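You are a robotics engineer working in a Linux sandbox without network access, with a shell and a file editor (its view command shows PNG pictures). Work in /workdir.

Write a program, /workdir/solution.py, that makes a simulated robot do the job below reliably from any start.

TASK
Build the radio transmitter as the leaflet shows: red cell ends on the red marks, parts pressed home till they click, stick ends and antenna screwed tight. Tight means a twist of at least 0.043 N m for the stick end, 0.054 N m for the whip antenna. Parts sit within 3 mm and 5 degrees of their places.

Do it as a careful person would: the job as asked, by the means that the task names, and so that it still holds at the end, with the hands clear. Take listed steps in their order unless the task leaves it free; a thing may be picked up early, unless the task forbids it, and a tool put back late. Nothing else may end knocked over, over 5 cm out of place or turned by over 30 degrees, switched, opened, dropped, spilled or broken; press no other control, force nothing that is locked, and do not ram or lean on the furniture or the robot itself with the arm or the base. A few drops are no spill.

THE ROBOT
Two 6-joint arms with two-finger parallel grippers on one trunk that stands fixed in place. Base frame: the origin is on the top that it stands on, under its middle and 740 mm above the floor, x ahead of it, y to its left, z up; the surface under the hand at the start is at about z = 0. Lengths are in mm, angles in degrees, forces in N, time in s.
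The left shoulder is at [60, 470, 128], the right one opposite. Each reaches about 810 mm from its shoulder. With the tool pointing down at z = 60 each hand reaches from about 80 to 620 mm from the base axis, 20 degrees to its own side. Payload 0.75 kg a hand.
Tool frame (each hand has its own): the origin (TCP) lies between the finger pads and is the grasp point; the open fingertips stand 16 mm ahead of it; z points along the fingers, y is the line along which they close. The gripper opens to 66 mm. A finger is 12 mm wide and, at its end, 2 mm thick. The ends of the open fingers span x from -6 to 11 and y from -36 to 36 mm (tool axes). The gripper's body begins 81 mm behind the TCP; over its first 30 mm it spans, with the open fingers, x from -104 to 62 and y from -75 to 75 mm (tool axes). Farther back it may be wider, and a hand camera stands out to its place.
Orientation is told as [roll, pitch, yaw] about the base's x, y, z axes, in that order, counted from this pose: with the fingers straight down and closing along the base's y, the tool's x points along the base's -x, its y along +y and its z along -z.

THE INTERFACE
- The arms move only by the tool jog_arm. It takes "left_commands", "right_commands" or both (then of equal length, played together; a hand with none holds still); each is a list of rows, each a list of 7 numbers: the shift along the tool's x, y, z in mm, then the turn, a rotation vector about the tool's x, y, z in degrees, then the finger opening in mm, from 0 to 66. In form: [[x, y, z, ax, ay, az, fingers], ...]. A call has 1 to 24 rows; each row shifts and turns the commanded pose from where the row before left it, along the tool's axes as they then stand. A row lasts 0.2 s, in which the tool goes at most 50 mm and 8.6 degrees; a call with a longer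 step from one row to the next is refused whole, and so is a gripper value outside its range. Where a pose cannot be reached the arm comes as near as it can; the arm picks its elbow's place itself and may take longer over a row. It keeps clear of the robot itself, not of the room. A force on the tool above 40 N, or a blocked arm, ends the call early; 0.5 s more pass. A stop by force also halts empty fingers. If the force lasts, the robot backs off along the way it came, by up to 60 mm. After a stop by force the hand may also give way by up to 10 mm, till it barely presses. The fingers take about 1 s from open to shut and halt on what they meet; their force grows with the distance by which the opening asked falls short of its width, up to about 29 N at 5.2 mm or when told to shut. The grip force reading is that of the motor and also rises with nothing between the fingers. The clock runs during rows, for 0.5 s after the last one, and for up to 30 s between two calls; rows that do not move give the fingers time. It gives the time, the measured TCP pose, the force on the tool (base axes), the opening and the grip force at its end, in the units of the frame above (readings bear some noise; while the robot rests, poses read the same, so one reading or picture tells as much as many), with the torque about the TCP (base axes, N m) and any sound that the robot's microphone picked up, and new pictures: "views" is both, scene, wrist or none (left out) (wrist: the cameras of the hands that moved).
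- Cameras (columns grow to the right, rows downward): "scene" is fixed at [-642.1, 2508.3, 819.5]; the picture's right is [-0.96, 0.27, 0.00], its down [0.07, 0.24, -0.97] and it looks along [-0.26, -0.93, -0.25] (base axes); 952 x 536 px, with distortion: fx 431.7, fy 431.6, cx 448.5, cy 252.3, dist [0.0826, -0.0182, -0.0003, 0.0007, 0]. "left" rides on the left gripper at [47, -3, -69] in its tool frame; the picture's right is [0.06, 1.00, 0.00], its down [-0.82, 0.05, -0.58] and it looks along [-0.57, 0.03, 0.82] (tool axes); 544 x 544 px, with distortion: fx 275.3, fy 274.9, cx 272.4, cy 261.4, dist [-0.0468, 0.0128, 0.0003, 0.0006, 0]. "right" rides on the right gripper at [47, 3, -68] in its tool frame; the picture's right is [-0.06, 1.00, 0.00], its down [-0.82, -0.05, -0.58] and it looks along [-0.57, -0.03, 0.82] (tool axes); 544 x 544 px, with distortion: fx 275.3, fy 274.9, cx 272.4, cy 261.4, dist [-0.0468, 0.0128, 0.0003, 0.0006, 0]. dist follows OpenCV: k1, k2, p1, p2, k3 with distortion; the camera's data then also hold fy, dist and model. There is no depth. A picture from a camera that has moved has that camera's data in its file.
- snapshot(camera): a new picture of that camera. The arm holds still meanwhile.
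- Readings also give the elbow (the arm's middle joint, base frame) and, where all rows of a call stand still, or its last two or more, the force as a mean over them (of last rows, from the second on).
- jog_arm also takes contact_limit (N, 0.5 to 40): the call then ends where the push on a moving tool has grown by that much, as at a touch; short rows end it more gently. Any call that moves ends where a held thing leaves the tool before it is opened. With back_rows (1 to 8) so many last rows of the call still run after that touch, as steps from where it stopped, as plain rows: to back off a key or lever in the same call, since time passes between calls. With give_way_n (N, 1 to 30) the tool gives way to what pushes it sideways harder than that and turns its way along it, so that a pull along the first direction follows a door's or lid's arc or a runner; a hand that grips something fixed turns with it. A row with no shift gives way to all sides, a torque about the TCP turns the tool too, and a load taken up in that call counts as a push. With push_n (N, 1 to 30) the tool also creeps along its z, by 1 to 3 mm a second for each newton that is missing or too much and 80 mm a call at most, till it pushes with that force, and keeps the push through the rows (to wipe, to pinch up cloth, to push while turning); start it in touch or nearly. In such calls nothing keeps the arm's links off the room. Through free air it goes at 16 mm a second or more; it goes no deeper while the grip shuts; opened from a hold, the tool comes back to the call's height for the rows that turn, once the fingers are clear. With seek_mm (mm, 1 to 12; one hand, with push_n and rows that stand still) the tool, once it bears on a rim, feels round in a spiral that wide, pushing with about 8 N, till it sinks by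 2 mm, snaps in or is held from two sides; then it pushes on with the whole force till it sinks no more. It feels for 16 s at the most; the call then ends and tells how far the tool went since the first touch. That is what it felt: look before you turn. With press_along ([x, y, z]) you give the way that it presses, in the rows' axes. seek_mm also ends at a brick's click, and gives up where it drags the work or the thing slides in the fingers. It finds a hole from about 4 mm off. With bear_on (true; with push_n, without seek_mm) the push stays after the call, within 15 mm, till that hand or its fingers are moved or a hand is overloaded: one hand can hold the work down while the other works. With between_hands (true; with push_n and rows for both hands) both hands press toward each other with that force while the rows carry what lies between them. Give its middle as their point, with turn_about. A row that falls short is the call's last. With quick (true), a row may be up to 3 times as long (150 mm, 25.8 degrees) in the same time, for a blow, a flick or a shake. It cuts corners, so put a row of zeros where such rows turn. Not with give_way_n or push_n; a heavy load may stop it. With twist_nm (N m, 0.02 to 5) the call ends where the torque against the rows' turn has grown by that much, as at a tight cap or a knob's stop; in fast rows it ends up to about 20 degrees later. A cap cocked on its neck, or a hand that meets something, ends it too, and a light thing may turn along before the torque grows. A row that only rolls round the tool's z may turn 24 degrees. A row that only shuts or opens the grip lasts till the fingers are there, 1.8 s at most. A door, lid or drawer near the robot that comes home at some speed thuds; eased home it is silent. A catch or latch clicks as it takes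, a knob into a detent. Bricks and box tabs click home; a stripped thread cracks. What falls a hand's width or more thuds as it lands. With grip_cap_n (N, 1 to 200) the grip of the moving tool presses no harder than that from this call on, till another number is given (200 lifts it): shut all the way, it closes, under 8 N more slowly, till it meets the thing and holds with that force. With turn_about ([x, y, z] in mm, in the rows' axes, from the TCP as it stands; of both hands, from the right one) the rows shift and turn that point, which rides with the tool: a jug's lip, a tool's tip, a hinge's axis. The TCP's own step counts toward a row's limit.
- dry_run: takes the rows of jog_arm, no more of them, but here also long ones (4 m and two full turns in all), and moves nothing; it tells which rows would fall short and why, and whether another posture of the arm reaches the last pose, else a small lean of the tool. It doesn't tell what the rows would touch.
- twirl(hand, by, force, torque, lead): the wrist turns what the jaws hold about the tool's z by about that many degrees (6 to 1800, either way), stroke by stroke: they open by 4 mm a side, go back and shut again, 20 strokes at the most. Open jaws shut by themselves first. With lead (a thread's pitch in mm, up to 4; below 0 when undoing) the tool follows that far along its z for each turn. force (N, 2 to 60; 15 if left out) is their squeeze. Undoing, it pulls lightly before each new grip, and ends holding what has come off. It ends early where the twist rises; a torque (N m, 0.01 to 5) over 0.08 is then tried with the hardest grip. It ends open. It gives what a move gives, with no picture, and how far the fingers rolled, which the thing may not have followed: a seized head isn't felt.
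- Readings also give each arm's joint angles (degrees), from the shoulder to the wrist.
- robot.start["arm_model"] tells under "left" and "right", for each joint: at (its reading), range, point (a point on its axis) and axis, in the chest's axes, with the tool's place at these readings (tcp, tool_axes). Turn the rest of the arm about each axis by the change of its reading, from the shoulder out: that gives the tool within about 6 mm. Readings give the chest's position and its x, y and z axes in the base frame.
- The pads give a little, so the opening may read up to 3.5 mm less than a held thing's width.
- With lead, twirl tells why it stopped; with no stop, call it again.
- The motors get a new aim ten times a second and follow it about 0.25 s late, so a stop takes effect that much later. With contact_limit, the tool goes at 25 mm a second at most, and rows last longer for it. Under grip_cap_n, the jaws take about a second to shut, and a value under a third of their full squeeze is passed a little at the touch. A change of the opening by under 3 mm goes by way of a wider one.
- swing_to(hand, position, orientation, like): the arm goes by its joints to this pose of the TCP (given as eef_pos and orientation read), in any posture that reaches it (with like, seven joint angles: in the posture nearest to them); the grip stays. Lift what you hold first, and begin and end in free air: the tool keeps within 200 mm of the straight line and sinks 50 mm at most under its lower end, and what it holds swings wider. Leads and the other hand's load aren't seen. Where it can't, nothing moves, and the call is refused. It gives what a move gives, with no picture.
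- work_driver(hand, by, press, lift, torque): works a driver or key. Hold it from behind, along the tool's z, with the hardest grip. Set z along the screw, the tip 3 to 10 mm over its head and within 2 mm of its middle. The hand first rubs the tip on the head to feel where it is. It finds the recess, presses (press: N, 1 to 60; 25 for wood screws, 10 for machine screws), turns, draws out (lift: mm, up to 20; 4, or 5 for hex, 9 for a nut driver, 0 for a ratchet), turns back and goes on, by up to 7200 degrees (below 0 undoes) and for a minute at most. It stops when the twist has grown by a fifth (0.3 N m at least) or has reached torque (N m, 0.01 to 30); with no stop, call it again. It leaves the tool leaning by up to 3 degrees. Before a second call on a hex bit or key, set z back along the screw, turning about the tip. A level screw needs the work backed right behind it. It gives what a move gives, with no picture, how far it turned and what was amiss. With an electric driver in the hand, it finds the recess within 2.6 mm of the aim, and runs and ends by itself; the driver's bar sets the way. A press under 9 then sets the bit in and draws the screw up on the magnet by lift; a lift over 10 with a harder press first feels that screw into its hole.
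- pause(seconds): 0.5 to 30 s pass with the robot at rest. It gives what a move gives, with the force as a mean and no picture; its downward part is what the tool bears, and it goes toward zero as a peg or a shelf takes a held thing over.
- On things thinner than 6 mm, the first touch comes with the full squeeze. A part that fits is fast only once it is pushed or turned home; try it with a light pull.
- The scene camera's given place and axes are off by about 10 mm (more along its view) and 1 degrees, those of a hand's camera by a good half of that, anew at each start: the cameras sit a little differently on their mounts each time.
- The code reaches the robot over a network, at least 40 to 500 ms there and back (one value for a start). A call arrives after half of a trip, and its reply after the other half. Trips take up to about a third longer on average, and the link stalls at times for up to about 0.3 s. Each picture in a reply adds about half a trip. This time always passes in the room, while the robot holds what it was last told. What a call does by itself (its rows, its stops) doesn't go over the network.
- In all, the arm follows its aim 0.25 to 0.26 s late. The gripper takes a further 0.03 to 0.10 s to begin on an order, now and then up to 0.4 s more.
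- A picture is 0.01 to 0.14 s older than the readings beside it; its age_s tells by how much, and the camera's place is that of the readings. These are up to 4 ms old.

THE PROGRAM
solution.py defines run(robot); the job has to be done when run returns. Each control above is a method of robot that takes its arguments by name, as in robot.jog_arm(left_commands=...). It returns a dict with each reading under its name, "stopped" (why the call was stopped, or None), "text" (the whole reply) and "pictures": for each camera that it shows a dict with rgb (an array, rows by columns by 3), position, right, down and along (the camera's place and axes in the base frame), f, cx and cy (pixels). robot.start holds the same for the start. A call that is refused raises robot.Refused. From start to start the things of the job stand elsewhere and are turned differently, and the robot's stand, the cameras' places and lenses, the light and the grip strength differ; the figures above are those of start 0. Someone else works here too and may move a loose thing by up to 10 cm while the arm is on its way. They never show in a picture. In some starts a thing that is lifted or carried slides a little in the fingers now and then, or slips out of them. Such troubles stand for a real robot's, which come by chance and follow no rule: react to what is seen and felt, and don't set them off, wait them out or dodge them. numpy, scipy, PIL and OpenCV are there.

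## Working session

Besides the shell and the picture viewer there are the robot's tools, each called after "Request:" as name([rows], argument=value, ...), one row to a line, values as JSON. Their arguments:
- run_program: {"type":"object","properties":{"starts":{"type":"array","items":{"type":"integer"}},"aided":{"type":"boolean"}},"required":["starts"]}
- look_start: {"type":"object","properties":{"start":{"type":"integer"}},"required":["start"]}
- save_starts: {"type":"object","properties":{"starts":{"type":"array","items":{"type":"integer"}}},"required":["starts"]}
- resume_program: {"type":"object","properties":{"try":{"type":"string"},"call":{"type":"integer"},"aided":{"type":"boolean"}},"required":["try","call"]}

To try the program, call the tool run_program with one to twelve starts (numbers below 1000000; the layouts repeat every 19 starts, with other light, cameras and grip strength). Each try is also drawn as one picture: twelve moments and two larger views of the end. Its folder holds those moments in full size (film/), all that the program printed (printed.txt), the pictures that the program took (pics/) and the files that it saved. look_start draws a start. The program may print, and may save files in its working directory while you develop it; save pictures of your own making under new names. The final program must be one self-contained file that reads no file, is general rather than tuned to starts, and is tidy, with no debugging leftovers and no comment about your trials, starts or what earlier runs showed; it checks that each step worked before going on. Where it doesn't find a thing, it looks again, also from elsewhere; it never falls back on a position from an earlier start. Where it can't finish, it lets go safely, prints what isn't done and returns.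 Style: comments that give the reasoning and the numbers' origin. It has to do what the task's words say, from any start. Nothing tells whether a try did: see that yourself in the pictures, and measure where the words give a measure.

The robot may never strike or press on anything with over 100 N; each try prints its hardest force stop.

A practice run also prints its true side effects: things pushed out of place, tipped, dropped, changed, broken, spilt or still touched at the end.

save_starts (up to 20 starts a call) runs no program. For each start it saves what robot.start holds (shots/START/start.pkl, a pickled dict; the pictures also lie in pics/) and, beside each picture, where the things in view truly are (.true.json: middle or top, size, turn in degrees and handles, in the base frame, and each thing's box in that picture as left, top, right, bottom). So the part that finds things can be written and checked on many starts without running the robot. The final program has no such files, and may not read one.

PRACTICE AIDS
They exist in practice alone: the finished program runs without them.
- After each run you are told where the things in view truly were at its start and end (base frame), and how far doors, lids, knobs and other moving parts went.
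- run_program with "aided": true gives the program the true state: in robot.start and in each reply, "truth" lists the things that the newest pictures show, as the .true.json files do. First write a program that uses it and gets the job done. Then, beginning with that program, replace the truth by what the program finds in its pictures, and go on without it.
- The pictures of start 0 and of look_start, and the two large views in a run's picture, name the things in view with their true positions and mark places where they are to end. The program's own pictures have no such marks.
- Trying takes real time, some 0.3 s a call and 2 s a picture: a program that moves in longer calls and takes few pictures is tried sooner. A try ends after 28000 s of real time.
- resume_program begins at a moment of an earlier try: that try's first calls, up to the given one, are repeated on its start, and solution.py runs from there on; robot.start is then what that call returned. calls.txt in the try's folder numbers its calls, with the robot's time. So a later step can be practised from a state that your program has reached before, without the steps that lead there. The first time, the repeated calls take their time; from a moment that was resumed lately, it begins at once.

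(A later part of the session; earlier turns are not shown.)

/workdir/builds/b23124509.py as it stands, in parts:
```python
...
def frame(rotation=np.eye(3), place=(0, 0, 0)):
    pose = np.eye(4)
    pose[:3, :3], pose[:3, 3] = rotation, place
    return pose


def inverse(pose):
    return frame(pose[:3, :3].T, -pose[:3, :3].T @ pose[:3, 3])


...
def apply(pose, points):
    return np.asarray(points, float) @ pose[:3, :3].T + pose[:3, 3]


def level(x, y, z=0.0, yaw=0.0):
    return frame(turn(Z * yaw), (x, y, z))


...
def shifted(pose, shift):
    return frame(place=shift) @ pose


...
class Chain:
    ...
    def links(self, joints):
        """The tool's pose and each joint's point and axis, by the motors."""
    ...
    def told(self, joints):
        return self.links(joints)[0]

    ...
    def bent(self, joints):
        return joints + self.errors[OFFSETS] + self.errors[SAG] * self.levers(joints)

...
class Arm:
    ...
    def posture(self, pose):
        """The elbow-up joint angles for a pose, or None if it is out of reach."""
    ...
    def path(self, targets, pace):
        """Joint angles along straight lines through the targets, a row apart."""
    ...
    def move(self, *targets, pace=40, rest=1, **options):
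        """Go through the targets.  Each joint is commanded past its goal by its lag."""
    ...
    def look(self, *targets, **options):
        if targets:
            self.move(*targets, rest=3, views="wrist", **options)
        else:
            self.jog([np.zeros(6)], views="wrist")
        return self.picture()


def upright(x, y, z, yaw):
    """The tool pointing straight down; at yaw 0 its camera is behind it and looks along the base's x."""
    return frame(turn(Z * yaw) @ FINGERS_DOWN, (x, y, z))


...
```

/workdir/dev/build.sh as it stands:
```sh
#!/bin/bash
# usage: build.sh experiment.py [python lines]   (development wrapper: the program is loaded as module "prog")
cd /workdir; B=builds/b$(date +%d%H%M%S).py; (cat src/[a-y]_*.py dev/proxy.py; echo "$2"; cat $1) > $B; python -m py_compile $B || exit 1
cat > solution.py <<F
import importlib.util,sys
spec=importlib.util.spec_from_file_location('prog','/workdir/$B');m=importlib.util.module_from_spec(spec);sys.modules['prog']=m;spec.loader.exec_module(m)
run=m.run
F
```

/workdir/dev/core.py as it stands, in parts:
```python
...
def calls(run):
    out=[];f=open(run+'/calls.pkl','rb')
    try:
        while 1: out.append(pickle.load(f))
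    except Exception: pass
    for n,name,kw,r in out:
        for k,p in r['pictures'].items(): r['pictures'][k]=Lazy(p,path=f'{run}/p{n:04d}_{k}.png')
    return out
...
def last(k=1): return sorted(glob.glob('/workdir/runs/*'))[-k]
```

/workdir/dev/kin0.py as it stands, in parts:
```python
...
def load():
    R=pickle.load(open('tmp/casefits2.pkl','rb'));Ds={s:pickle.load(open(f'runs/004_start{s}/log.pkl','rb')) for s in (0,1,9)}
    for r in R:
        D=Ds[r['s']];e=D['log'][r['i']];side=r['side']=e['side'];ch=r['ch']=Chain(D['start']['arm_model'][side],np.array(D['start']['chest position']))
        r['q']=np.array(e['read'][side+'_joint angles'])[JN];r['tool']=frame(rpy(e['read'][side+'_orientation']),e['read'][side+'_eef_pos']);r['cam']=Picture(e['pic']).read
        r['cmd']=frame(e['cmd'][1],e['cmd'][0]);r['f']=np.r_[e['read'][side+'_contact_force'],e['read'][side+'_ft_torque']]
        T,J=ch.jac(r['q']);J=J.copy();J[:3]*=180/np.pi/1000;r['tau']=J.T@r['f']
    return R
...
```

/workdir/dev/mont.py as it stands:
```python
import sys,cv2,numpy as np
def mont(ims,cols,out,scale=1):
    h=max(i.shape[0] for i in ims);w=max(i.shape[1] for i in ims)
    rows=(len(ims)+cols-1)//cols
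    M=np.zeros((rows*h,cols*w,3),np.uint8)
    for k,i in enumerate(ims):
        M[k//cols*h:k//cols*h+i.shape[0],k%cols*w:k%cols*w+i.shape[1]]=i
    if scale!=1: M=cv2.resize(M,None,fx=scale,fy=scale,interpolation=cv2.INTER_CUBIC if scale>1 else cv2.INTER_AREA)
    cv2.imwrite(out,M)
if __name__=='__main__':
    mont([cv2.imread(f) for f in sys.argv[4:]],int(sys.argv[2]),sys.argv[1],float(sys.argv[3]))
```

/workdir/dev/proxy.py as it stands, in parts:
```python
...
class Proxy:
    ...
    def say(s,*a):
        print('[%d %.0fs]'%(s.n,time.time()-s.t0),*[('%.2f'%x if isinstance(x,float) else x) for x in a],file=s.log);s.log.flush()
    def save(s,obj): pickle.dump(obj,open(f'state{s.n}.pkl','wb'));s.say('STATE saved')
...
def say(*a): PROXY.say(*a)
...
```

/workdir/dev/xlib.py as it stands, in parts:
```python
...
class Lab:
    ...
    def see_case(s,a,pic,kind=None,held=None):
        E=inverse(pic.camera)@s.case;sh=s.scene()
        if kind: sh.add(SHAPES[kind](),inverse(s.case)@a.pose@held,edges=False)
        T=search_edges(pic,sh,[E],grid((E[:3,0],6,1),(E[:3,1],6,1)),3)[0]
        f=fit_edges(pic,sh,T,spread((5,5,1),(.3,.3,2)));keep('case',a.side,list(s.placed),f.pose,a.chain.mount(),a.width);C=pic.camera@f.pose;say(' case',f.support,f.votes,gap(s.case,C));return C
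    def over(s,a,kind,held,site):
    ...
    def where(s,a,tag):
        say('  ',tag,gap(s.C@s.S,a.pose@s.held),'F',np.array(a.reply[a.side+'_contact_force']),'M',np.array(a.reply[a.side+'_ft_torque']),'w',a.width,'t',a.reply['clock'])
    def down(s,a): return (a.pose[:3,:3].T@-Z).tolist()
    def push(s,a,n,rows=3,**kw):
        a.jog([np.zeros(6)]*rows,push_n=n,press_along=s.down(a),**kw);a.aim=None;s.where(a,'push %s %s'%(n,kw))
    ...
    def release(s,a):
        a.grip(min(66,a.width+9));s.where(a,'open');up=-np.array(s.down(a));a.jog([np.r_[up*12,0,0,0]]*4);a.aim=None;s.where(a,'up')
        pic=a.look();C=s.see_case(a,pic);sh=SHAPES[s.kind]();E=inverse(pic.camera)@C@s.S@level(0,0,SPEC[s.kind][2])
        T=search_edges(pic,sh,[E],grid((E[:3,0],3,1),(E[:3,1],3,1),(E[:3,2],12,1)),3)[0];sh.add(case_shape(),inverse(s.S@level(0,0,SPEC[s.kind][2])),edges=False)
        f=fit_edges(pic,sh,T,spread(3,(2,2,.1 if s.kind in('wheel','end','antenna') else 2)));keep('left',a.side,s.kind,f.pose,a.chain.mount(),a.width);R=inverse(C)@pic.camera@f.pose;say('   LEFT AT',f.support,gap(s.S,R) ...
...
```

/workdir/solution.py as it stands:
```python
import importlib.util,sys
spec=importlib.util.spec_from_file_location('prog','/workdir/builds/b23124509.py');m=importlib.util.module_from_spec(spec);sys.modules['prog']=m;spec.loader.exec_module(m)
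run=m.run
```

View /workdir/tmp/a.png

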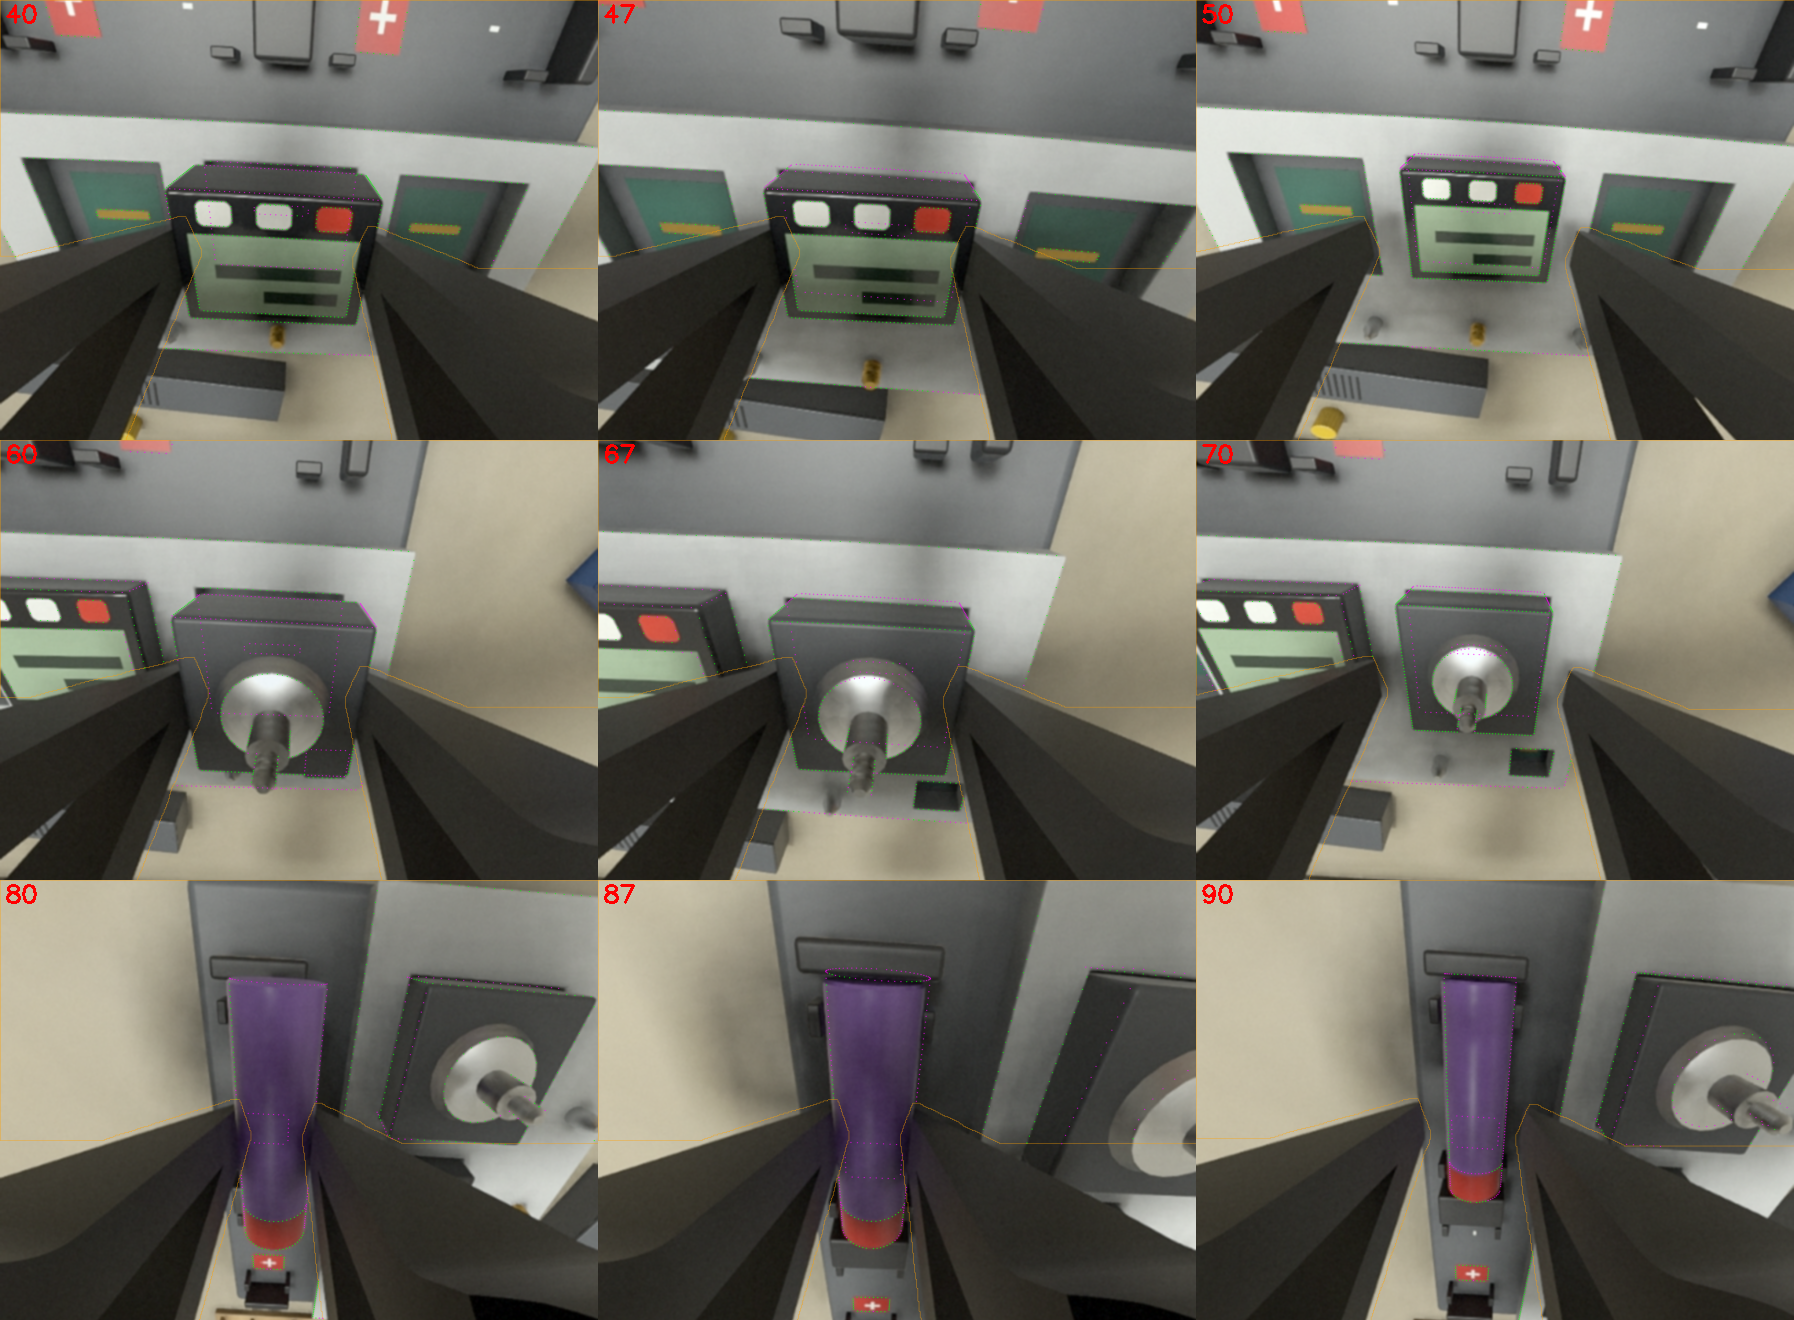

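```bash
cd /workdir/dev; python - <<'E'
from core import *
C={c[0]:c for c in calls(last())}
for n in (50,64,67,70,90):
    print(n,[t for t in C[n][3].get('truth',[]) if t['name'] in('stick gimbal','screen module','transmitter case','round cell') and t['centre'][0]>250 and t['centre'][0]<400])
print(C[44][3].keys())
E
cat $(ls -d ../runs/* | tail -1)/printed.txt | head
```

```text
50 [{'name': 'transmitter case', 'centre': [335.0, 49.0, 20.0], 'size': [190.0, 136.0, 40.0], 'yaw': -90.0, 'tilt': 0, 'foot_top_z': [0.0, 40.0]}, {'name': 'screen module', 'centre': [341.0, 49.0, 31.0], 'size': [44.0, 34.0, 21.0], 'yaw': -90.0, 'tilt': 2, 'foot_top_z': [20.0, 43.0]}]
64 [{'name': 'transmitter case', 'centre': [332.0, 48.0, 20.0], 'size': [190.0, 136.0, 40.0], 'yaw': -89.0, 'tilt': 0, 'foot_top_z': [0.0, 40.0]}, {'name': 'stick gimbal', 'centre': [341.0, 104.0, 44.0], 'size': [40.0, 40.0, 46.0], 'yaw': 0.0, 'tilt': 2, 'foot_top_z': [20.0, 67.0]}, {'name': 'screen module', 'centre': [338.0, 48.0, 31.0], 'size': [44.0, 34.0, 21.0], 'yaw': -89.0, 'tilt': 2, 'foot_top_z': [20.0, 43.0]}]
67 [{'name': 'transmitter case', 'centre': [332.0, 48.0, 20.0], 'size': [190.0, 136.0, 40.0], 'yaw': -89.0, 'tilt': 0, 'foot_top_z': [0.0, 40.0]}, {'name': 'stick gimbal', 'centre': [341.0, 104.0, 44.0], 'size': [40.0, 40.0, 46.0], 'yaw': 1.0, 'tilt': 2, 'foot_top_z': [20.0, 68.0]}, {'name': 'screen module', 'centre': [338.0, 48.0, 31.0], 'size': [44.0, 34.0, 21.0], 'yaw': -89.0, 'tilt': 2, 'foot_top_z': [20.0, 43.0]}]
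70 [{'name': 'transmitter case', 'centre': [332.0, 48.0, 20.0], 'size': [190.0, 136.0, 40.0], 'yaw': -89.0, 'tilt': 0, 'foot_top_z': [0.0, 40.0]}, {'name': 'stick gimbal', 'centre': [342.0, 104.0, 43.0], 'size': [40.0, 40.0, 46.0], 'yaw': 1.0, 'tilt': 0, 'foot_top_z': [20.0, 66.0]}, {'name': 'screen module', 'centre': [338.0, 48.0, 31.0], 'size': [44.0, 34.0, 21.0], 'yaw': -89.0, 'tilt': 2, 'foot_top_z': [20.0, 43.0]}]
90 [{'name': 'transmitter case', 'centre': [332.0, 47.0, 20.0], 'size': [190.0, 136.0, 40.0], 'yaw': -89.0, 'tilt': 0, 'foot_top_z': [0.0, 40.0]}, {'name': 'stick gimbal', 'centre': [342.0, 103.0, 43.0], 'size': [40.0, 40.0, 46.0], 'yaw': 1.0, 'tilt': 0, 'foot_top_z': [20.0, 66.0]}, {'name': 'screen module', 'centre': [338.0, 48.0, 31.0], 'size': [44.0, 34.0, 21.0], 'yaw': -89.0, 'tilt': 2, 'foot_top_z': [20.0, 43.0]}, {'name': 'round cell', 'centre': [284.0, 87.0, 29.0], 'size': [65.0, 17.0, 17.0], 'yaw': -89.0, 'tilt': 1, 'foot_top_z': [20.0, 37.0]}]
dict_keys(['stopped', 'text', 'clock', 'left_eef_pos', 'left_orientation', 'left_contact_force', 'left_mean force', 'left_ft_torque', 'left_width', 'left_gripper_force', 'left_joint angles', 'left_elbow', 'right_eef_pos', 'right_orientation', 'right_contact_force', 'right_mean force', 'right_ft_torque', 'right_width', 'right_gripper_force', 'right_joint angles', 'right_elbow', "left joints allow a turn about the tool's z of", 'the left tool went since the first touch', 'chest position', 'chest axes', 'heard', 'stopped in row 3 (left hand)', 'truth', 'pictures'])
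```

```bash
cd /workdir; wc -l runs/009_start0/calls.txt; sed -n '30,34p;62,65p' runs/009_start0/calls.txt; cat >> dev/xlib.py <<'E'
def resume(robot,run,n):
    import glob
    robot=Proxy(robot,n);return robot,pickle.load(open(glob.glob(f'/workdir/runs/{run}*')[0]+f'/state{n}.pkl','rb'))
def lift(L,a,d=30):
    up=-np.array(L.down(a));a.jog([np.r_[up*d/5,0,0,0]]*5);a.aim=None;L.where(a,'lifted')
E
cat > dev/x2.py <<'E'
def run(robot):
    robot,L=resume(robot,'009',63);a=L.arms['left']
    for yaw in (0,180,270,None):
        L.push(a,28,seek_mm=3)
        if 'heard' in a.reply: break
        L.push(a,30,rows=10)
        if 'heard' in a.reply or yaw is None: break
        lift(L,a,45);L.over(a,'gimbal',L.held,(-56,16,yaw))
    L.release(a);robot.save(L)
E
cat dev/xlib.py dev/x2.py > tmp/x.py; dev/build.sh tmp/x.py
```

```text
90 runs/009_start0/calls.txt
30 79.1 s jog_arm
31 80.5 s jog_arm
32 83.3 s jog_arm
33 84.9 s jog_arm
34 86.3 s jog_arm
62 135.9 s jog_arm
63 137.3 s jog_arm
64 145.9 s jog_arm
65 146.6 s jog_arm
```

Request:
resume_program(try="009_start0", call=63, aided=true)

```text
start 0: the program ran to its end; ended at 241 s after 31 calls; force stops 0; side effects: none; picture: runs/010_start0/film.png
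truly, at the start (base frame, mm): transmitter case middle [334.0, 50.0, 20.0], turned -90.0 degrees; stick gimbal middle [489.0, 283.0, 23.0], turned -86.0 degrees; screen module middle [235.0, 196.0, 11.0], turned -81.0 degrees; gimbal bezel middle [310.0, 246.0, 8.0], turned 152.0 degrees; stick end middle [468.0, 207.0, 8.0], turned -179.0 degrees; button module middle [211.0, -307.0, 14.0], turned 172.0 degrees; trim wheel middle [507.0, -55.0, 8.0], turned 178.0 degrees; round cell middle [102.0, -30.0, 9.0], turned -158.0 degrees; gimbal bezel middle [98.0, 92.0, 8.0], turned -10.0 degrees; stick end middle [393.0, -71.0, 8.0], turned -162.0 degrees; button module middle [364.0, -212.0, 14.0], turned -86.0 degrees; trim wheel middle [437.0, -215.0, 8.0], turned -92.0 degrees; round cell middle [219.0, -5.0, 9.0], turned -114.0 degrees; battery cover middle [444.0, -28.0, 11.0], turned -97.0 degrees; whip antenna middle [490.0, -190.0, 48.0], turned -90.0 degrees; drone battery middle [290.0, -280.0, 11.0], turned -84.0 degrees
truly, at the end (base frame, mm): transmitter case middle [333.0, 57.0, 20.0], turned -92.0 degrees; stick gimbal middle [489.0, 283.0, 23.0], turned -86.0 degrees; stick gimbal middle [346.0, 116.0, 51.0], turned 175.0 degrees; screen module middle [339.0, 57.0, 31.0], turned -92.0 degrees; gimbal bezel middle [310.0, 246.0, 8.0], turned 152.0 degrees; stick end middle [468.0, 207.0, 8.0], turned -179.0 degrees; button module middle [211.0, -307.0, 14.0], turned 172.0 degrees; trim wheel middle [507.0, -55.0, 8.0], turned 178.0 degrees; round cell middle [102.0, -30.0, 9.0], turned -158.0 degrees; gimbal bezel middle [98.0, 92.0, 8.0], turned -10.0 degrees; stick end middle [393.0, -71.0, 8.0], turned -162.0 degrees; button module middle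 [364.0, -212.0, 14.0], turned -86.0 degrees; trim wheel middle [437.0, -215.0, 8.0], turned -92.0 degrees; battery cover middle [444.0, -28.0, 11.0], turned -97.0 degrees; whip antenna middle [490.0, -190.0, 48.0], turned -90.0 degrees; drone battery middle [290.0, -280.0, 11.0], turned -84.0 degrees
```

```bash
cd /workdir; cut -c1-260 $(ls -d runs/* | tail -1)/log.txt
```

```text
[64 14s]    * jog_arm None ['the left tool went since the first touch: [10.2, 6.8, 0.3]']
[64 14s]    push 28 {'seek_mm': 3} [12.92  4.97 31.06 -1.57 -0.93 -3.45] F [-5.5  3.5  9.2] M [ 0.08 -0.02  0.07] w 38.90 t 146.30
[65 19s]    push 30 {} [20.64 -0.19 28.98 -3.27 -2.87 -3.39] F [-5.   2.5 33.8] M [0.48 0.21 0.09] w 39.40 t 148.90
[66 21s]    lifted [15.17  7.62 37.18 -0.17 -0.07 -3.47] F [-1.8  2.5 -1.1] M [-0.11 -0.04  0.02] w 39.20 t 150.40
[69 30s]  held 0.43 93.63 vs ideal [-0.56 -0.11  1.63  0.03  2.17  0.21] sd [0.06 0.05 0.06 0.09 0.17 0.11] w 39.20
[69 30s]  case 0.86 350.96 [-6.08  0.4   0.02  0.17 -0.14 -1.85]
[72 35s]  above [0.93 6.03 0.51] [0.74 1.81 0.42] [1.07 0.17 0.31]
[72 35s]    ready [-0.76  0.78 33.83  0.08  0.07  0.29] F [ 3.9 -4.4 -0.6] M [ 0.06  0.1  -0.01] w 39.20 t 161.90
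[73 48s]    * jog_arm stopped in row 3 (left hand): it sank and bears again, or is held from two sides; the commanded pose is now the measured one ['the left tool went since the first touch: [-5.9, 1.1, -6.5]', 'stopped in row 3 (left hand): it sank and bears 
[73 48s]    push 28 {'seek_mm': 3} [ 0.29 -3.71 22.9   1.13 -1.81  0.74] F [-1.1 -0.5  8.4] M [ 0.21  0.34 -0.02] w 39.20 t 170.80
[74 52s]    push 30 {} [ 0.3  -3.28 23.35  2.17 -2.79  0.69] F [-9.1 12.1 30.2] M [ 0.58  0.93 -0.1 ] w 39.20 t 173.40
[75 54s]    lifted [-0.92 -4.68 35.95  0.79 -0.9   0.82] F [-0.6  1.7 -2.4] M [-0.08 -0.04  0.04] w 39.20 t 175.00
[79 67s]  held 0.57 125.31 vs ideal [-2.82  0.76  1.92  2.93  3.79  1.97] sd [0.03 0.06 0.06 0.1  0.1  0.11] w 39.00
[79 67s]  case 0.65 120.00 [-1.27 -2.13 -0.03  0.47 -0.47  1.27]
[80 68s]  above [0.45 0.43 0.46]
[80 68s]    ready [-0.5   0.13 33.55  0.35 -0.25  0.17] F [ 0.4 -1.2  2. ] M [0.04 0.07 0.05] w 39.00 t 186.80
[81 79s]    * jog_arm stopped in row 3 (left hand): it sank and bears again, or is held from two sides; the commanded pose is now the measured one ['the left tool went since the first touch: [-0.3, -1.9, -6.1]', 'stopped in row 3 (left hand): it sank and bears
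[81 79s]    push 28 {'seek_mm': 3} [-3.3   0.35 25.73  0.75  1.89 -0.01] F [-2.   0.2  1.3] M [-0.11  0.01  0.04] w 39.00 t 195.80
[82 84s]    push 30 {} [-4.17 -0.47 25.71 -0.05  2.79  0.1 ] F [-9.2 11.7 31.6] M [ 0.06  0.88 -0.08] w 39.00 t 198.40
[83 86s]    lifted [-1.24  0.71 37.36  1.13  0.75  0.15] F [-1.4  1.3 -1. ] M [-0.06 -0.07 -0.01] w 39.00 t 199.90
[87 101s]  held 0.33 73.77 vs ideal [-3.03  0.63 -2.76  1.18  1.61  2.72] sd [0.06 0.09 0.1  0.16 0.17 0.19] w 39.00
[87 102s]  case 0.55 113.78 [ 0.84 -0.01  0.35 -0.01 -0.14 -0.08]
[89 105s]  above [2.56 3.06 0.34] [0.01 0.21 0.28]
[89 105s]    ready [ 0.04  0.1  34.19  0.13 -0.24  0.07] F [ 3.8 -3.8 -0.5] M [0.09 0.   0.02] w 39.00 t 216.20
[90 129s]    * jog_arm None ['the left tool went since the first touch: [0.2, -0.1, -0.5]']
[90 129s]    push 28 {'seek_mm': 3} [-3.23  0.91 22.69  1.96  1.31  0.51] F [ 3.1 -8.1  8.2] M [-0.09 -0.15  0.22] w 39.00 t 235.00
[91 134s]    push 30 {} [-4.64  1.21 21.85  3.18  2.14  0.75] F [-5.   3.1 31.2] M [ 0.14 -0.03  0.19] w 39.00 t 237.60
[92 135s]    open [-6.27 -0.78 21.86  3.29  2.23 -0.25] F [-6.4  6.1 31.6] M [-0.52  0.03 -0.11] w 46.40 t 238.50
[93 137s]    up [-2.46 -5.94 34.56  0.67  0.2   0.14] F [-1.4  1.4 -1.2] M [-0.1  -0.05 -0.01] w 48.20 t 239.90
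[94 139s]  case 0.44 124.64 [-1.43 -0.48  0.78 -0.06 -0.86 -0.5 ]
[94 139s]    LEFT AT 0.25 [ 1.15 -1.81 23.61  0.26 -2.87 -0.09]
[94 139s] STATE saved
```

```bash
cd /workdir; cat >> dev/xlib.py <<'E'
KJ=np.array([.75,2.,2.,1.,.65,.18])
def torques(a,F,point=None):
    T,p,ax=a.chain.links(a.chain.bent(a.joints));point=apply(T,Z*TIP) if point is None else point
    return np.cross(ax,point-p)@F/1000
def read_tau(a):
    T,p,ax=a.chain.links(a.joints);F=np.array(a.reply.get(a.side+'_mean force',a.reply[a.side+'_contact_force']));M=np.array(a.reply[a.side+'_ft_torque'])
    return -(np.cross(ax,T[:3,3]-p)@F/1000+ax@M)
def to_aim(a,aim,rows=3,rest=3,**kw):
    P=[a.chain.told(a.aim+(aim-a.aim)*k/rows) for k in range(rows+1)];a.jog([gap(p,q) for p,q in zip(P,P[1:])]+[np.zeros(6)]*rest,**kw);a.aim=None if a.reply['stopped'] else aim
E
cat > dev/x2.py <<'E'
def run(robot):
    robot,L=resume(robot,'009',70);a=L.arms['left'];S=level(-56,16,41,90);L.kind='gimbal';L.held=np.eye(4)
    pic=a.look();C=L.see_case(a,pic);L.C,L.S=C,S;T=C@S@upright(0,0,TIP,0)@frame(place=(-3,0,0));L.held=inverse(T)@C@S
    a.opening=29;a.move(shifted(T,Z*15),rest=3);a.move(shifted(T,Z*4),pace=5,rest=3);a.move(T,pace=3,rest=3);L.where(a,'touch');base=a.aim.copy();q0=a.joints.copy()
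    for f in (0,5,10,15,20,25,30,35,20,10,0):
        to_aim(a,base+torques(a,-Z*f)/KJ);L.where(a,'f=%d'%f)
        if a.aim is None: break
        say('        lag',a.aim-a.joints,'tau',read_tau(a))
    if a.aim is not None:
        base=base+torques(a,-Z*12)/KJ
        for j,d in((0,.6),(0,-.6),(4,.8),(4,-.8),(3,.8),(3,-.8)):
            to_aim(a,base+np.eye(6)[j]*d);say('        j',j,'lag',a.aim-a.joints,'tau',read_tau(a))
    lift(L,a,60);a.look()
E
cat dev/xlib.py dev/x2.py > tmp/x.py; dev/build.sh tmp/x.py
```

```text
(no output)
```

Request:
resume_program(try="009_start0", call=70, aided=true)

```text
start 0: the program ran to its end; ended at 168 s after 11 calls; force stops 1, the hardest at 43 N; side effects: none; picture: runs/011_start0/film.png
truly, at the start (base frame, mm): transmitter case middle [334.0, 50.0, 20.0], turned -90.0 degrees; stick gimbal middle [489.0, 283.0, 23.0], turned -86.0 degrees; screen module middle [235.0, 196.0, 11.0], turned -81.0 degrees; gimbal bezel middle [310.0, 246.0, 8.0], turned 152.0 degrees; stick end middle [468.0, 207.0, 8.0], turned -179.0 degrees; button module middle [211.0, -307.0, 14.0], turned 172.0 degrees; trim wheel middle [507.0, -55.0, 8.0], turned 178.0 degrees; round cell middle [102.0, -30.0, 9.0], turned -158.0 degrees; gimbal bezel middle [98.0, 92.0, 8.0], turned -10.0 degrees; stick end middle [393.0, -71.0, 8.0], turned -162.0 degrees; button module middle [364.0, -212.0, 14.0], turned -86.0 degrees; trim wheel middle [437.0, -215.0, 8.0], turned -92.0 degrees; round cell middle [219.0, -5.0, 9.0], turned -114.0 degrees; battery cover middle [444.0, -28.0, 11.0], turned -97.0 degrees; whip antenna middle [490.0, -190.0, 48.0], turned -90.0 degrees; drone battery middle [290.0, -280.0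, 11.0], turned -84.0 degrees
truly, at the end (base frame, mm): transmitter case middle [332.0, 48.0, 20.0], turned -89.0 degrees; stick gimbal middle [489.0, 283.0, 23.0], turned -86.0 degrees; stick gimbal middle [341.0, 104.0, 43.0], turned 1.0 degrees; screen module middle [338.0, 48.0, 31.0], turned -89.0 degrees; gimbal bezel middle [310.0, 246.0, 8.0], turned 152.0 degrees; stick end middle [468.0, 207.0, 8.0], turned -179.0 degrees; button module middle [211.0, -307.0, 14.0], turned 172.0 degrees; trim wheel middle [507.0, -55.0, 8.0], turned 178.0 degrees; round cell middle [102.0, -30.0, 9.0], turned -158.0 degrees; gimbal bezel middle [98.0, 92.0, 8.0], turned -10.0 degrees; stick end middle [393.0, -71.0, 8.0], turned -162.0 degrees; button module middle [364.0, -212.0, 14.0], turned -86.0 degrees; trim wheel middle [437.0, -215.0, 8.0], turned -92.0 degrees; battery cover middle [444.0, -28.0, 11.0], turned -97.0 degrees; whip antenna middle [490.0, -190.0, 48.0], turned -90.0 degrees; drone battery middle [290.0, -280.0, 11.0], turned -84.0 degrees
```

```bash
cd /workdir; cut -c1-220 $(ls -d runs/* | tail -1)/log.txt
```

```text
[71 2s]  case 0.72 313.93 [ 1.33 -3.65 -0.1   0.01  0.09  0.7 ]
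[75 7s]    touch [ 0.65 -0.81  1.78 -0.3  -0.09  0.34] F [0.1 0.9 9.8] M [0.05 0.06 0.06] w 29.00 t 159.40
[76 9s]    f=0 [ 0.55 -0.8   1.78 -0.3  -0.09  0.24] F [ 0.2 -0.5  8.9] M [0.02 0.04 0.03] w 29.00 t 161.20
[76 9s]         lag [ 0.18 -0.12  0.08 -0.21 -0.09 -0.03] tau [ 0.34  3.97  2.31  0.1  -0.1  -0.03]
[77 11s]    f=5 [ 0.67 -0.58  1.67 -0.21 -0.2   0.14] F [ 1.3 -0.3 18.9] M [ 0.03  0.   -0.02] w 29.00 t 162.90
[77 11s]         lag [ 0.14  1.05  0.75 -0.05 -0.07 -0.03] tau [ 0.19  8.83  5.36  0.14 -0.01  0.02]
[78 14s]    f=10 [ 0.68 -0.38  1.57 -0.21 -0.19  0.24] F [ 2.1 -2.7 32.3] M [ 0.11  0.14 -0.05] w 29.00 t 164.70
[78 14s]         lag [ 0.16  2.25  1.4  -0.04 -0.03 -0.11] tau [ 0.17 14.93  9.77  0.11  0.41  0.05]
[79 16s]    * jog_arm stopped in row 4 (left hand): the force on the tool passed its limit at 43 N (the readings are from after the stop); the commanded pose is now the measured one ['stops so far: 1, the hardest at 43 N
[79 16s]    f=15 [ 0.27 -0.7   1.78 -0.31 -0.19  0.14] F [-1.1  1.8  4.7] M [0.05 0.   0.  ] w 29.00 t 166.10
[80 18s]    * jog_arm None ['stops so far: 1, the hardest at 43 N']
[80 18s]    lifted [-0.68  0.44 47.43  0.96  0.72  0.1 ] F [-0.3  0.3 -2.3] M [-0.06 -0.09 -0.01] w 29.00 t 167.60
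[81 19s]    * jog_arm None ['stops so far: 1, the hardest at 43 N']
```

```bash
cd /workdir; ls runs/003_start0/pics/*.png runs/002_start15/pics/*.png | tr '\n' ' '; python - <<'E'
import cv2,glob,sys
sys.path.insert(0,'dev');from mont import mont
f=[x for x in sorted(glob.glob('runs/003_start0/pics/*.png')) if 'scene' not in x]
ims=[]
for x in f:
    im=cv2.rotate(cv2.imread(x),cv2.ROTATE_180);cv2.putText(im,x[-14:],(5,30),0,1,(0,0,255),2);ims.append(im)
mont(ims,6,'tmp/a.png',.45)
E
```

```text
runs/002_start15/pics/000_left.png runs/002_start15/pics/000_right.png runs/002_start15/pics/000_scene.png runs/003_start0/pics/000_left.png runs/003_start0/pics/000_right.png runs/003_start0/pics/000_scene.png runs/003_start0/pics/003_left.png runs/003_start0/pics/005_left.png runs/003_start0/pics/008_left.png runs/003_start0/pics/010_left.png runs/003_start0/pics/012_left.png runs/003_start0/pics/015_left.png runs/003_start0/pics/017_left.png runs/003_start0/pics/019_left.png runs/003_start0/pics/022_left.png runs/003_start0/pics/024_left.png runs/003_start0/pics/026_left.png runs/003_start0/pics/029_left.png runs/003_start0/pics/031_left.png 
```

View /workdir/tmp/a.png

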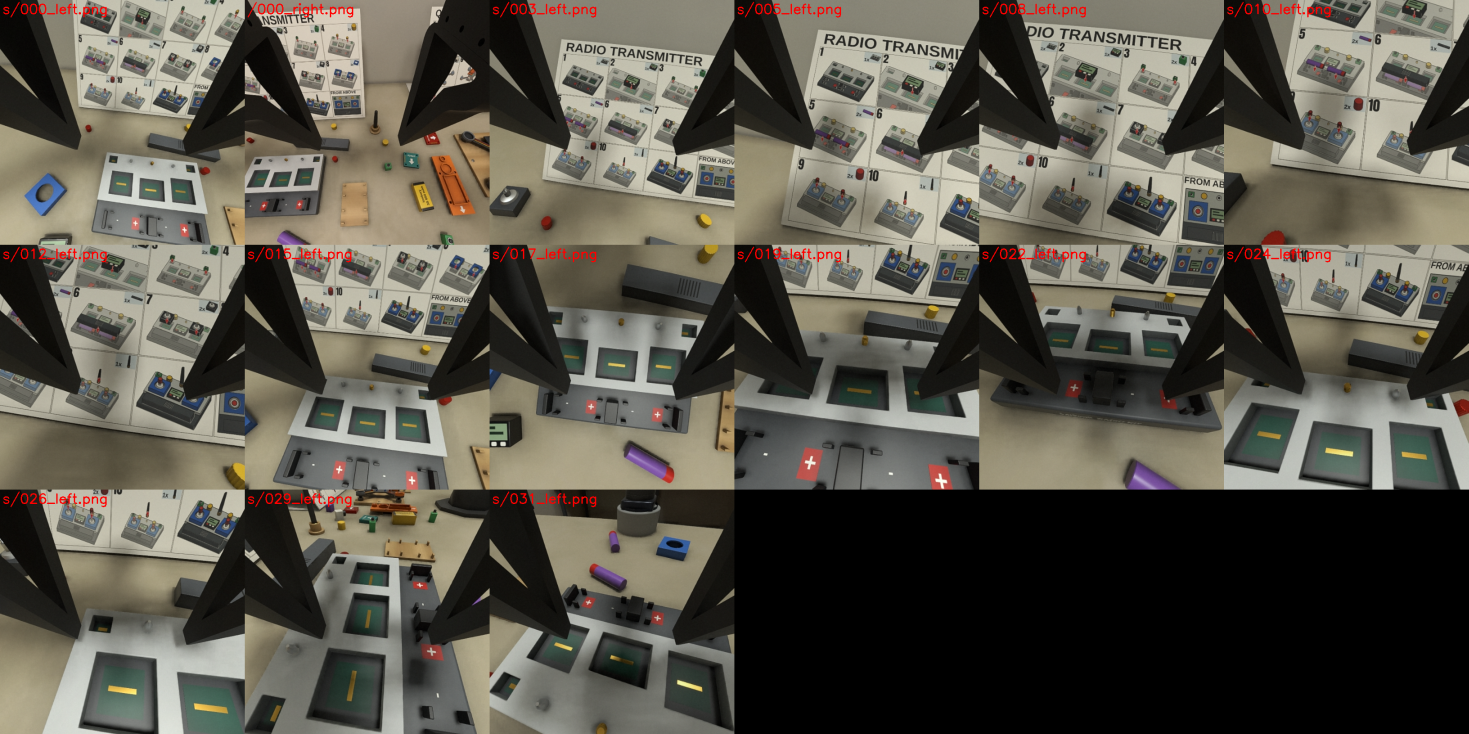

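```bash
cd /workdir; python - <<'E'
import cv2,glob,sys
sys.path.insert(0,'dev');from mont import mont
a=cv2.rotate(cv2.imread('runs/003_start0/pics/012_left.png'),cv2.ROTATE_180)[90:250,130:544]
b=cv2.rotate(cv2.imread('runs/003_start0/pics/010_left.png'),cv2.ROTATE_180)[30:190,90:504]
mont([a,b],1,'tmp/a.png',3.5)
E
```

```text
(no output)
```

View /workdir/tmp/a.png

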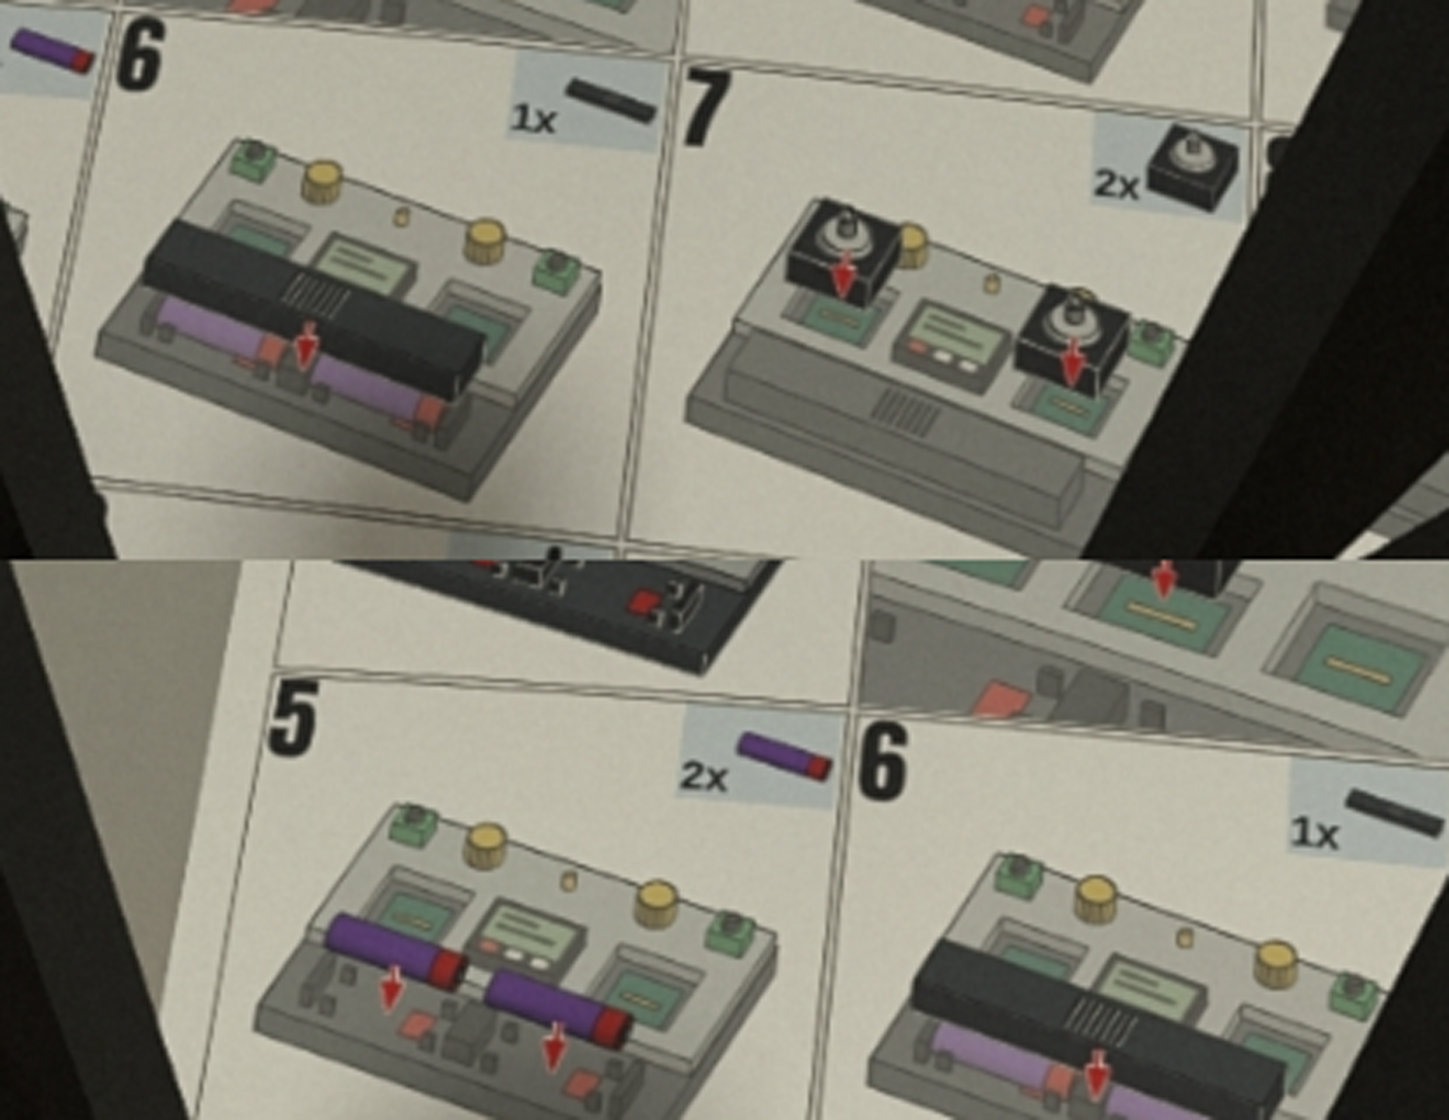

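```bash
cd /workdir; sed -i 's/^KJ=.*/KJ=np.array([.75,4.63,3.96,1.37,.65,.18])/' dev/xlib.py; cat > dev/x2.py <<'E'
def run(robot):
    robot,L=resume(robot,'009',70);a=L.arms['left'];rng=np.random.default_rng(1)
    T=upright(400,60,90,10);a.move(T,rest=3);q=a.posture(T);sg=np.array([1,1,1,1,-1,1.]);band=np.array([.3,2.4,.9,.35,.6,.35])
    def play(path,rest):
        P=[a.chain.told(x) for x in [a.aim]+path];a.jog([gap(p,q) for p,q in zip(P,P[1:])]+[np.zeros(6)]*rest);a.aim=path[-1]
    for name,over,n in (('fast .6',.6,2),('slow .6',.6,8),('slow .3',.3,6),('step 1',1.,1)):
        say(name)
        for k in range(6):
            e=q+rng.normal(0,.1,6);b=e-sg*(band+over*np.array([.7,1,1.5,1,1.5,1]));m=e-sg*over*np.array([.7,1,1.5,1,1.5,1])
            play([b,b,b]+[m+(e-m)*i/n for i in range(n+1)],3);l=a.aim-a.joints
            if k>3: play([e],4);say('   ',l,'later',a.aim-a.joints)
            else: say('   ',l)
    say('ramp');e=a.aim
    for k in range(12): e=e+sg*.06;play([e],2);say('   ',a.aim-a.joints)
E
cat dev/xlib.py dev/x2.py > tmp/x.py; dev/build.sh tmp/x.py
```

```text
(no output)
```

Request:
resume_program(try="009_start0", call=70, aided=true)

```text
start 0: the program ran to its end; ended at 250 s after 46 calls; force stops 0; side effects: none; picture: runs/012_start0/film.png
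truly, at the start (base frame, mm): transmitter case middle [334.0, 50.0, 20.0], turned -90.0 degrees; stick gimbal middle [489.0, 283.0, 23.0], turned -86.0 degrees; screen module middle [235.0, 196.0, 11.0], turned -81.0 degrees; gimbal bezel middle [310.0, 246.0, 8.0], turned 152.0 degrees; stick end middle [468.0, 207.0, 8.0], turned -179.0 degrees; button module middle [211.0, -307.0, 14.0], turned 172.0 degrees; trim wheel middle [507.0, -55.0, 8.0], turned 178.0 degrees; round cell middle [102.0, -30.0, 9.0], turned -158.0 degrees; gimbal bezel middle [98.0, 92.0, 8.0], turned -10.0 degrees; stick end middle [393.0, -71.0, 8.0], turned -162.0 degrees; button module middle [364.0, -212.0, 14.0], turned -86.0 degrees; trim wheel middle [437.0, -215.0, 8.0], turned -92.0 degrees; round cell middle [219.0, -5.0, 9.0], turned -114.0 degrees; battery cover middle [444.0, -28.0, 11.0], turned -97.0 degrees; whip antenna middle [490.0, -190.0, 48.0], turned -90.0 degrees; drone battery middle [290.0, -280.0, 11.0], turned -84.0 degrees
truly, at the end (base frame, mm): transmitter case middle [332.0, 48.0, 20.0], turned -89.0 degrees; stick gimbal middle [489.0, 283.0, 23.0], turned -86.0 degrees; stick gimbal middle [342.0, 104.0, 43.0], turned 1.0 degrees; screen module middle [338.0, 48.0, 31.0], turned -89.0 degrees; gimbal bezel middle [310.0, 246.0, 8.0], turned 152.0 degrees; button module middle [211.0, -307.0, 14.0], turned 172.0 degrees; trim wheel middle [507.0, -55.0, 8.0], turned 178.0 degrees; round cell middle [102.0, -30.0, 9.0], turned -158.0 degrees; gimbal bezel middle [98.0, 92.0, 8.0], turned -10.0 degrees; stick end middle [393.0, -71.0, 8.0], turned -162.0 degrees; button module middle [364.0, -212.0, 14.0], turned -86.0 degrees; trim wheel middle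 [437.0, -215.0, 8.0], turned -92.0 degrees; battery cover middle [444.0, -28.0, 11.0], turned -97.0 degrees; whip antenna middle [490.0, -190.0, 48.0], turned -90.0 degrees; drone battery middle [290.0, -280.0, 11.0], turned -84.0 degrees; top deck middle [316.0, -360.0, 16.0], turned -90.0 degrees
```

```bash
cd /workdir; cut -c1-220 $(ls -d runs/* | tail -1)/log.txt
```

```text
[72 2s] fast .6
[73 3s]     [ 0.18 -0.49  0.23  0.12 -0.29  0.34]
[74 5s]     [ 0.15 -0.44  0.28  0.16 -0.33  0.32]
[75 6s]     [ 0.14 -0.55  0.04  0.11 -0.19  0.25]
[76 9s]     [ 0.01 -0.63  0.49  0.15 -0.43  0.15]
[78 11s]     [ 0.1  -0.59  0.23  0.21 -0.22  0.33] later [ 0.09 -0.57  0.05  0.18 -0.19  0.43]
[80 15s]     [ 0.04 -0.35  0.05  0.03 -0.1   0.19] later [-0.01 -0.34 -0.06  0.08 -0.08  0.13]
[80 15s] slow .6
[81 17s]     [ 0.03 -0.55  0.18  0.15 -0.13  0.27]
[82 20s]     [-0.02 -0.22 -0.49  0.14  0.39  0.09]
[83 23s]     [ 0.03 -0.42 -0.27  0.25  0.2   0.16]
[84 26s]     [-0.09 -0.5   0.02  0.18  0.03  0.04]
[86 29s]     [-0.11 -0.34 -0.37  0.11  0.26 -0.42] later [-0.11 -0.51 -0.21  0.08  0.13 -0.41]
[88 35s]     [-0.11 -0.58  0.12  0.16  0.04 -0.31] later [-0.17 -0.64  0.07  0.22  0.07 -0.37]
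[88 35s] slow .3
[89 37s]     [-0.16 -0.64 -0.24  0.28  0.05 -0.37]
[90 40s]     [-0.05 -0.21 -0.5   0.14  0.35 -0.11]
[91 42s]     [ 0.03 -0.27 -0.5   0.14  0.37 -0.25]
[92 45s]     [ 0.05 -0.33 -0.38  0.11  0.25 -0.  ]
[94 49s]     [ 0.12 -0.46 -0.57  0.13  0.46  0.07] later [ 0.11 -0.56 -0.46  0.1   0.32  0.07]
[96 53s]     [ 0.03 -0.4  -0.42  0.16  0.33 -0.15] later [ 0.02 -0.36 -0.58  0.16  0.46 -0.16]
[96 53s] step 1
[97 55s]     [ 0.11 -0.19 -0.37  0.18  0.15 -0.13]
[98 56s]     [ 0.06 -0.16 -0.05  0.26 -0.36 -0.33]
[99 58s]     [ 0.3   0.1  -0.63  0.13  0.25  0.  ]
[100 59s]     [ 0.19 -0.18 -0.33  0.09  0.36 -0.29]
[102 63s]     [ 0.13 -0.21 -0.29 -0.05  0.2  -0.16] later [ 0.09 -0.29 -0.27  0.01  0.17 -0.21]
[104 66s]     [ 0.14 -0.84  0.52  0.15 -0.33 -0.1 ] later [ 0.13 -0.84  0.44  0.15 -0.25 -0.1 ]
[104 66s] ramp
[105 67s]     [ 0.11 -0.78  0.5   0.21 -0.31 -0.13]
[106 68s]     [ 0.19 -0.78  0.18  0.24 -0.07 -0.04]
[107 69s]     [ 0.13 -0.71 -0.09  0.3   0.19 -0.1 ]
[108 70s]     [ 0.06 -0.61 -0.22  0.35  0.29 -0.17]
[109 71s]     [ 0.07 -0.57 -0.2   0.07  0.43 -0.22]
[110 71s]     [ 0.14 -0.59 -0.06  0.1   0.23 -0.15]
[111 73s]     [ 0.06 -0.47 -0.27  0.16  0.37 -0.22]
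[112 74s]     [ 0.12 -0.63 -0.12 -0.05 -0.08 -0.22]
[113 75s]     [ 0.17 -0.59 -0.04  0.01 -0.14 -0.17]
[114 76s]     [ 0.09 -0.54 -0.    0.04  0.07 -0.25]
[115 77s]     [ 0.09 -0.51  0.05  0.1   0.04 -0.25]
[116 78s]     [ 0.03 -0.44 -0.18  0.15  0.26 -0.3 ]
```

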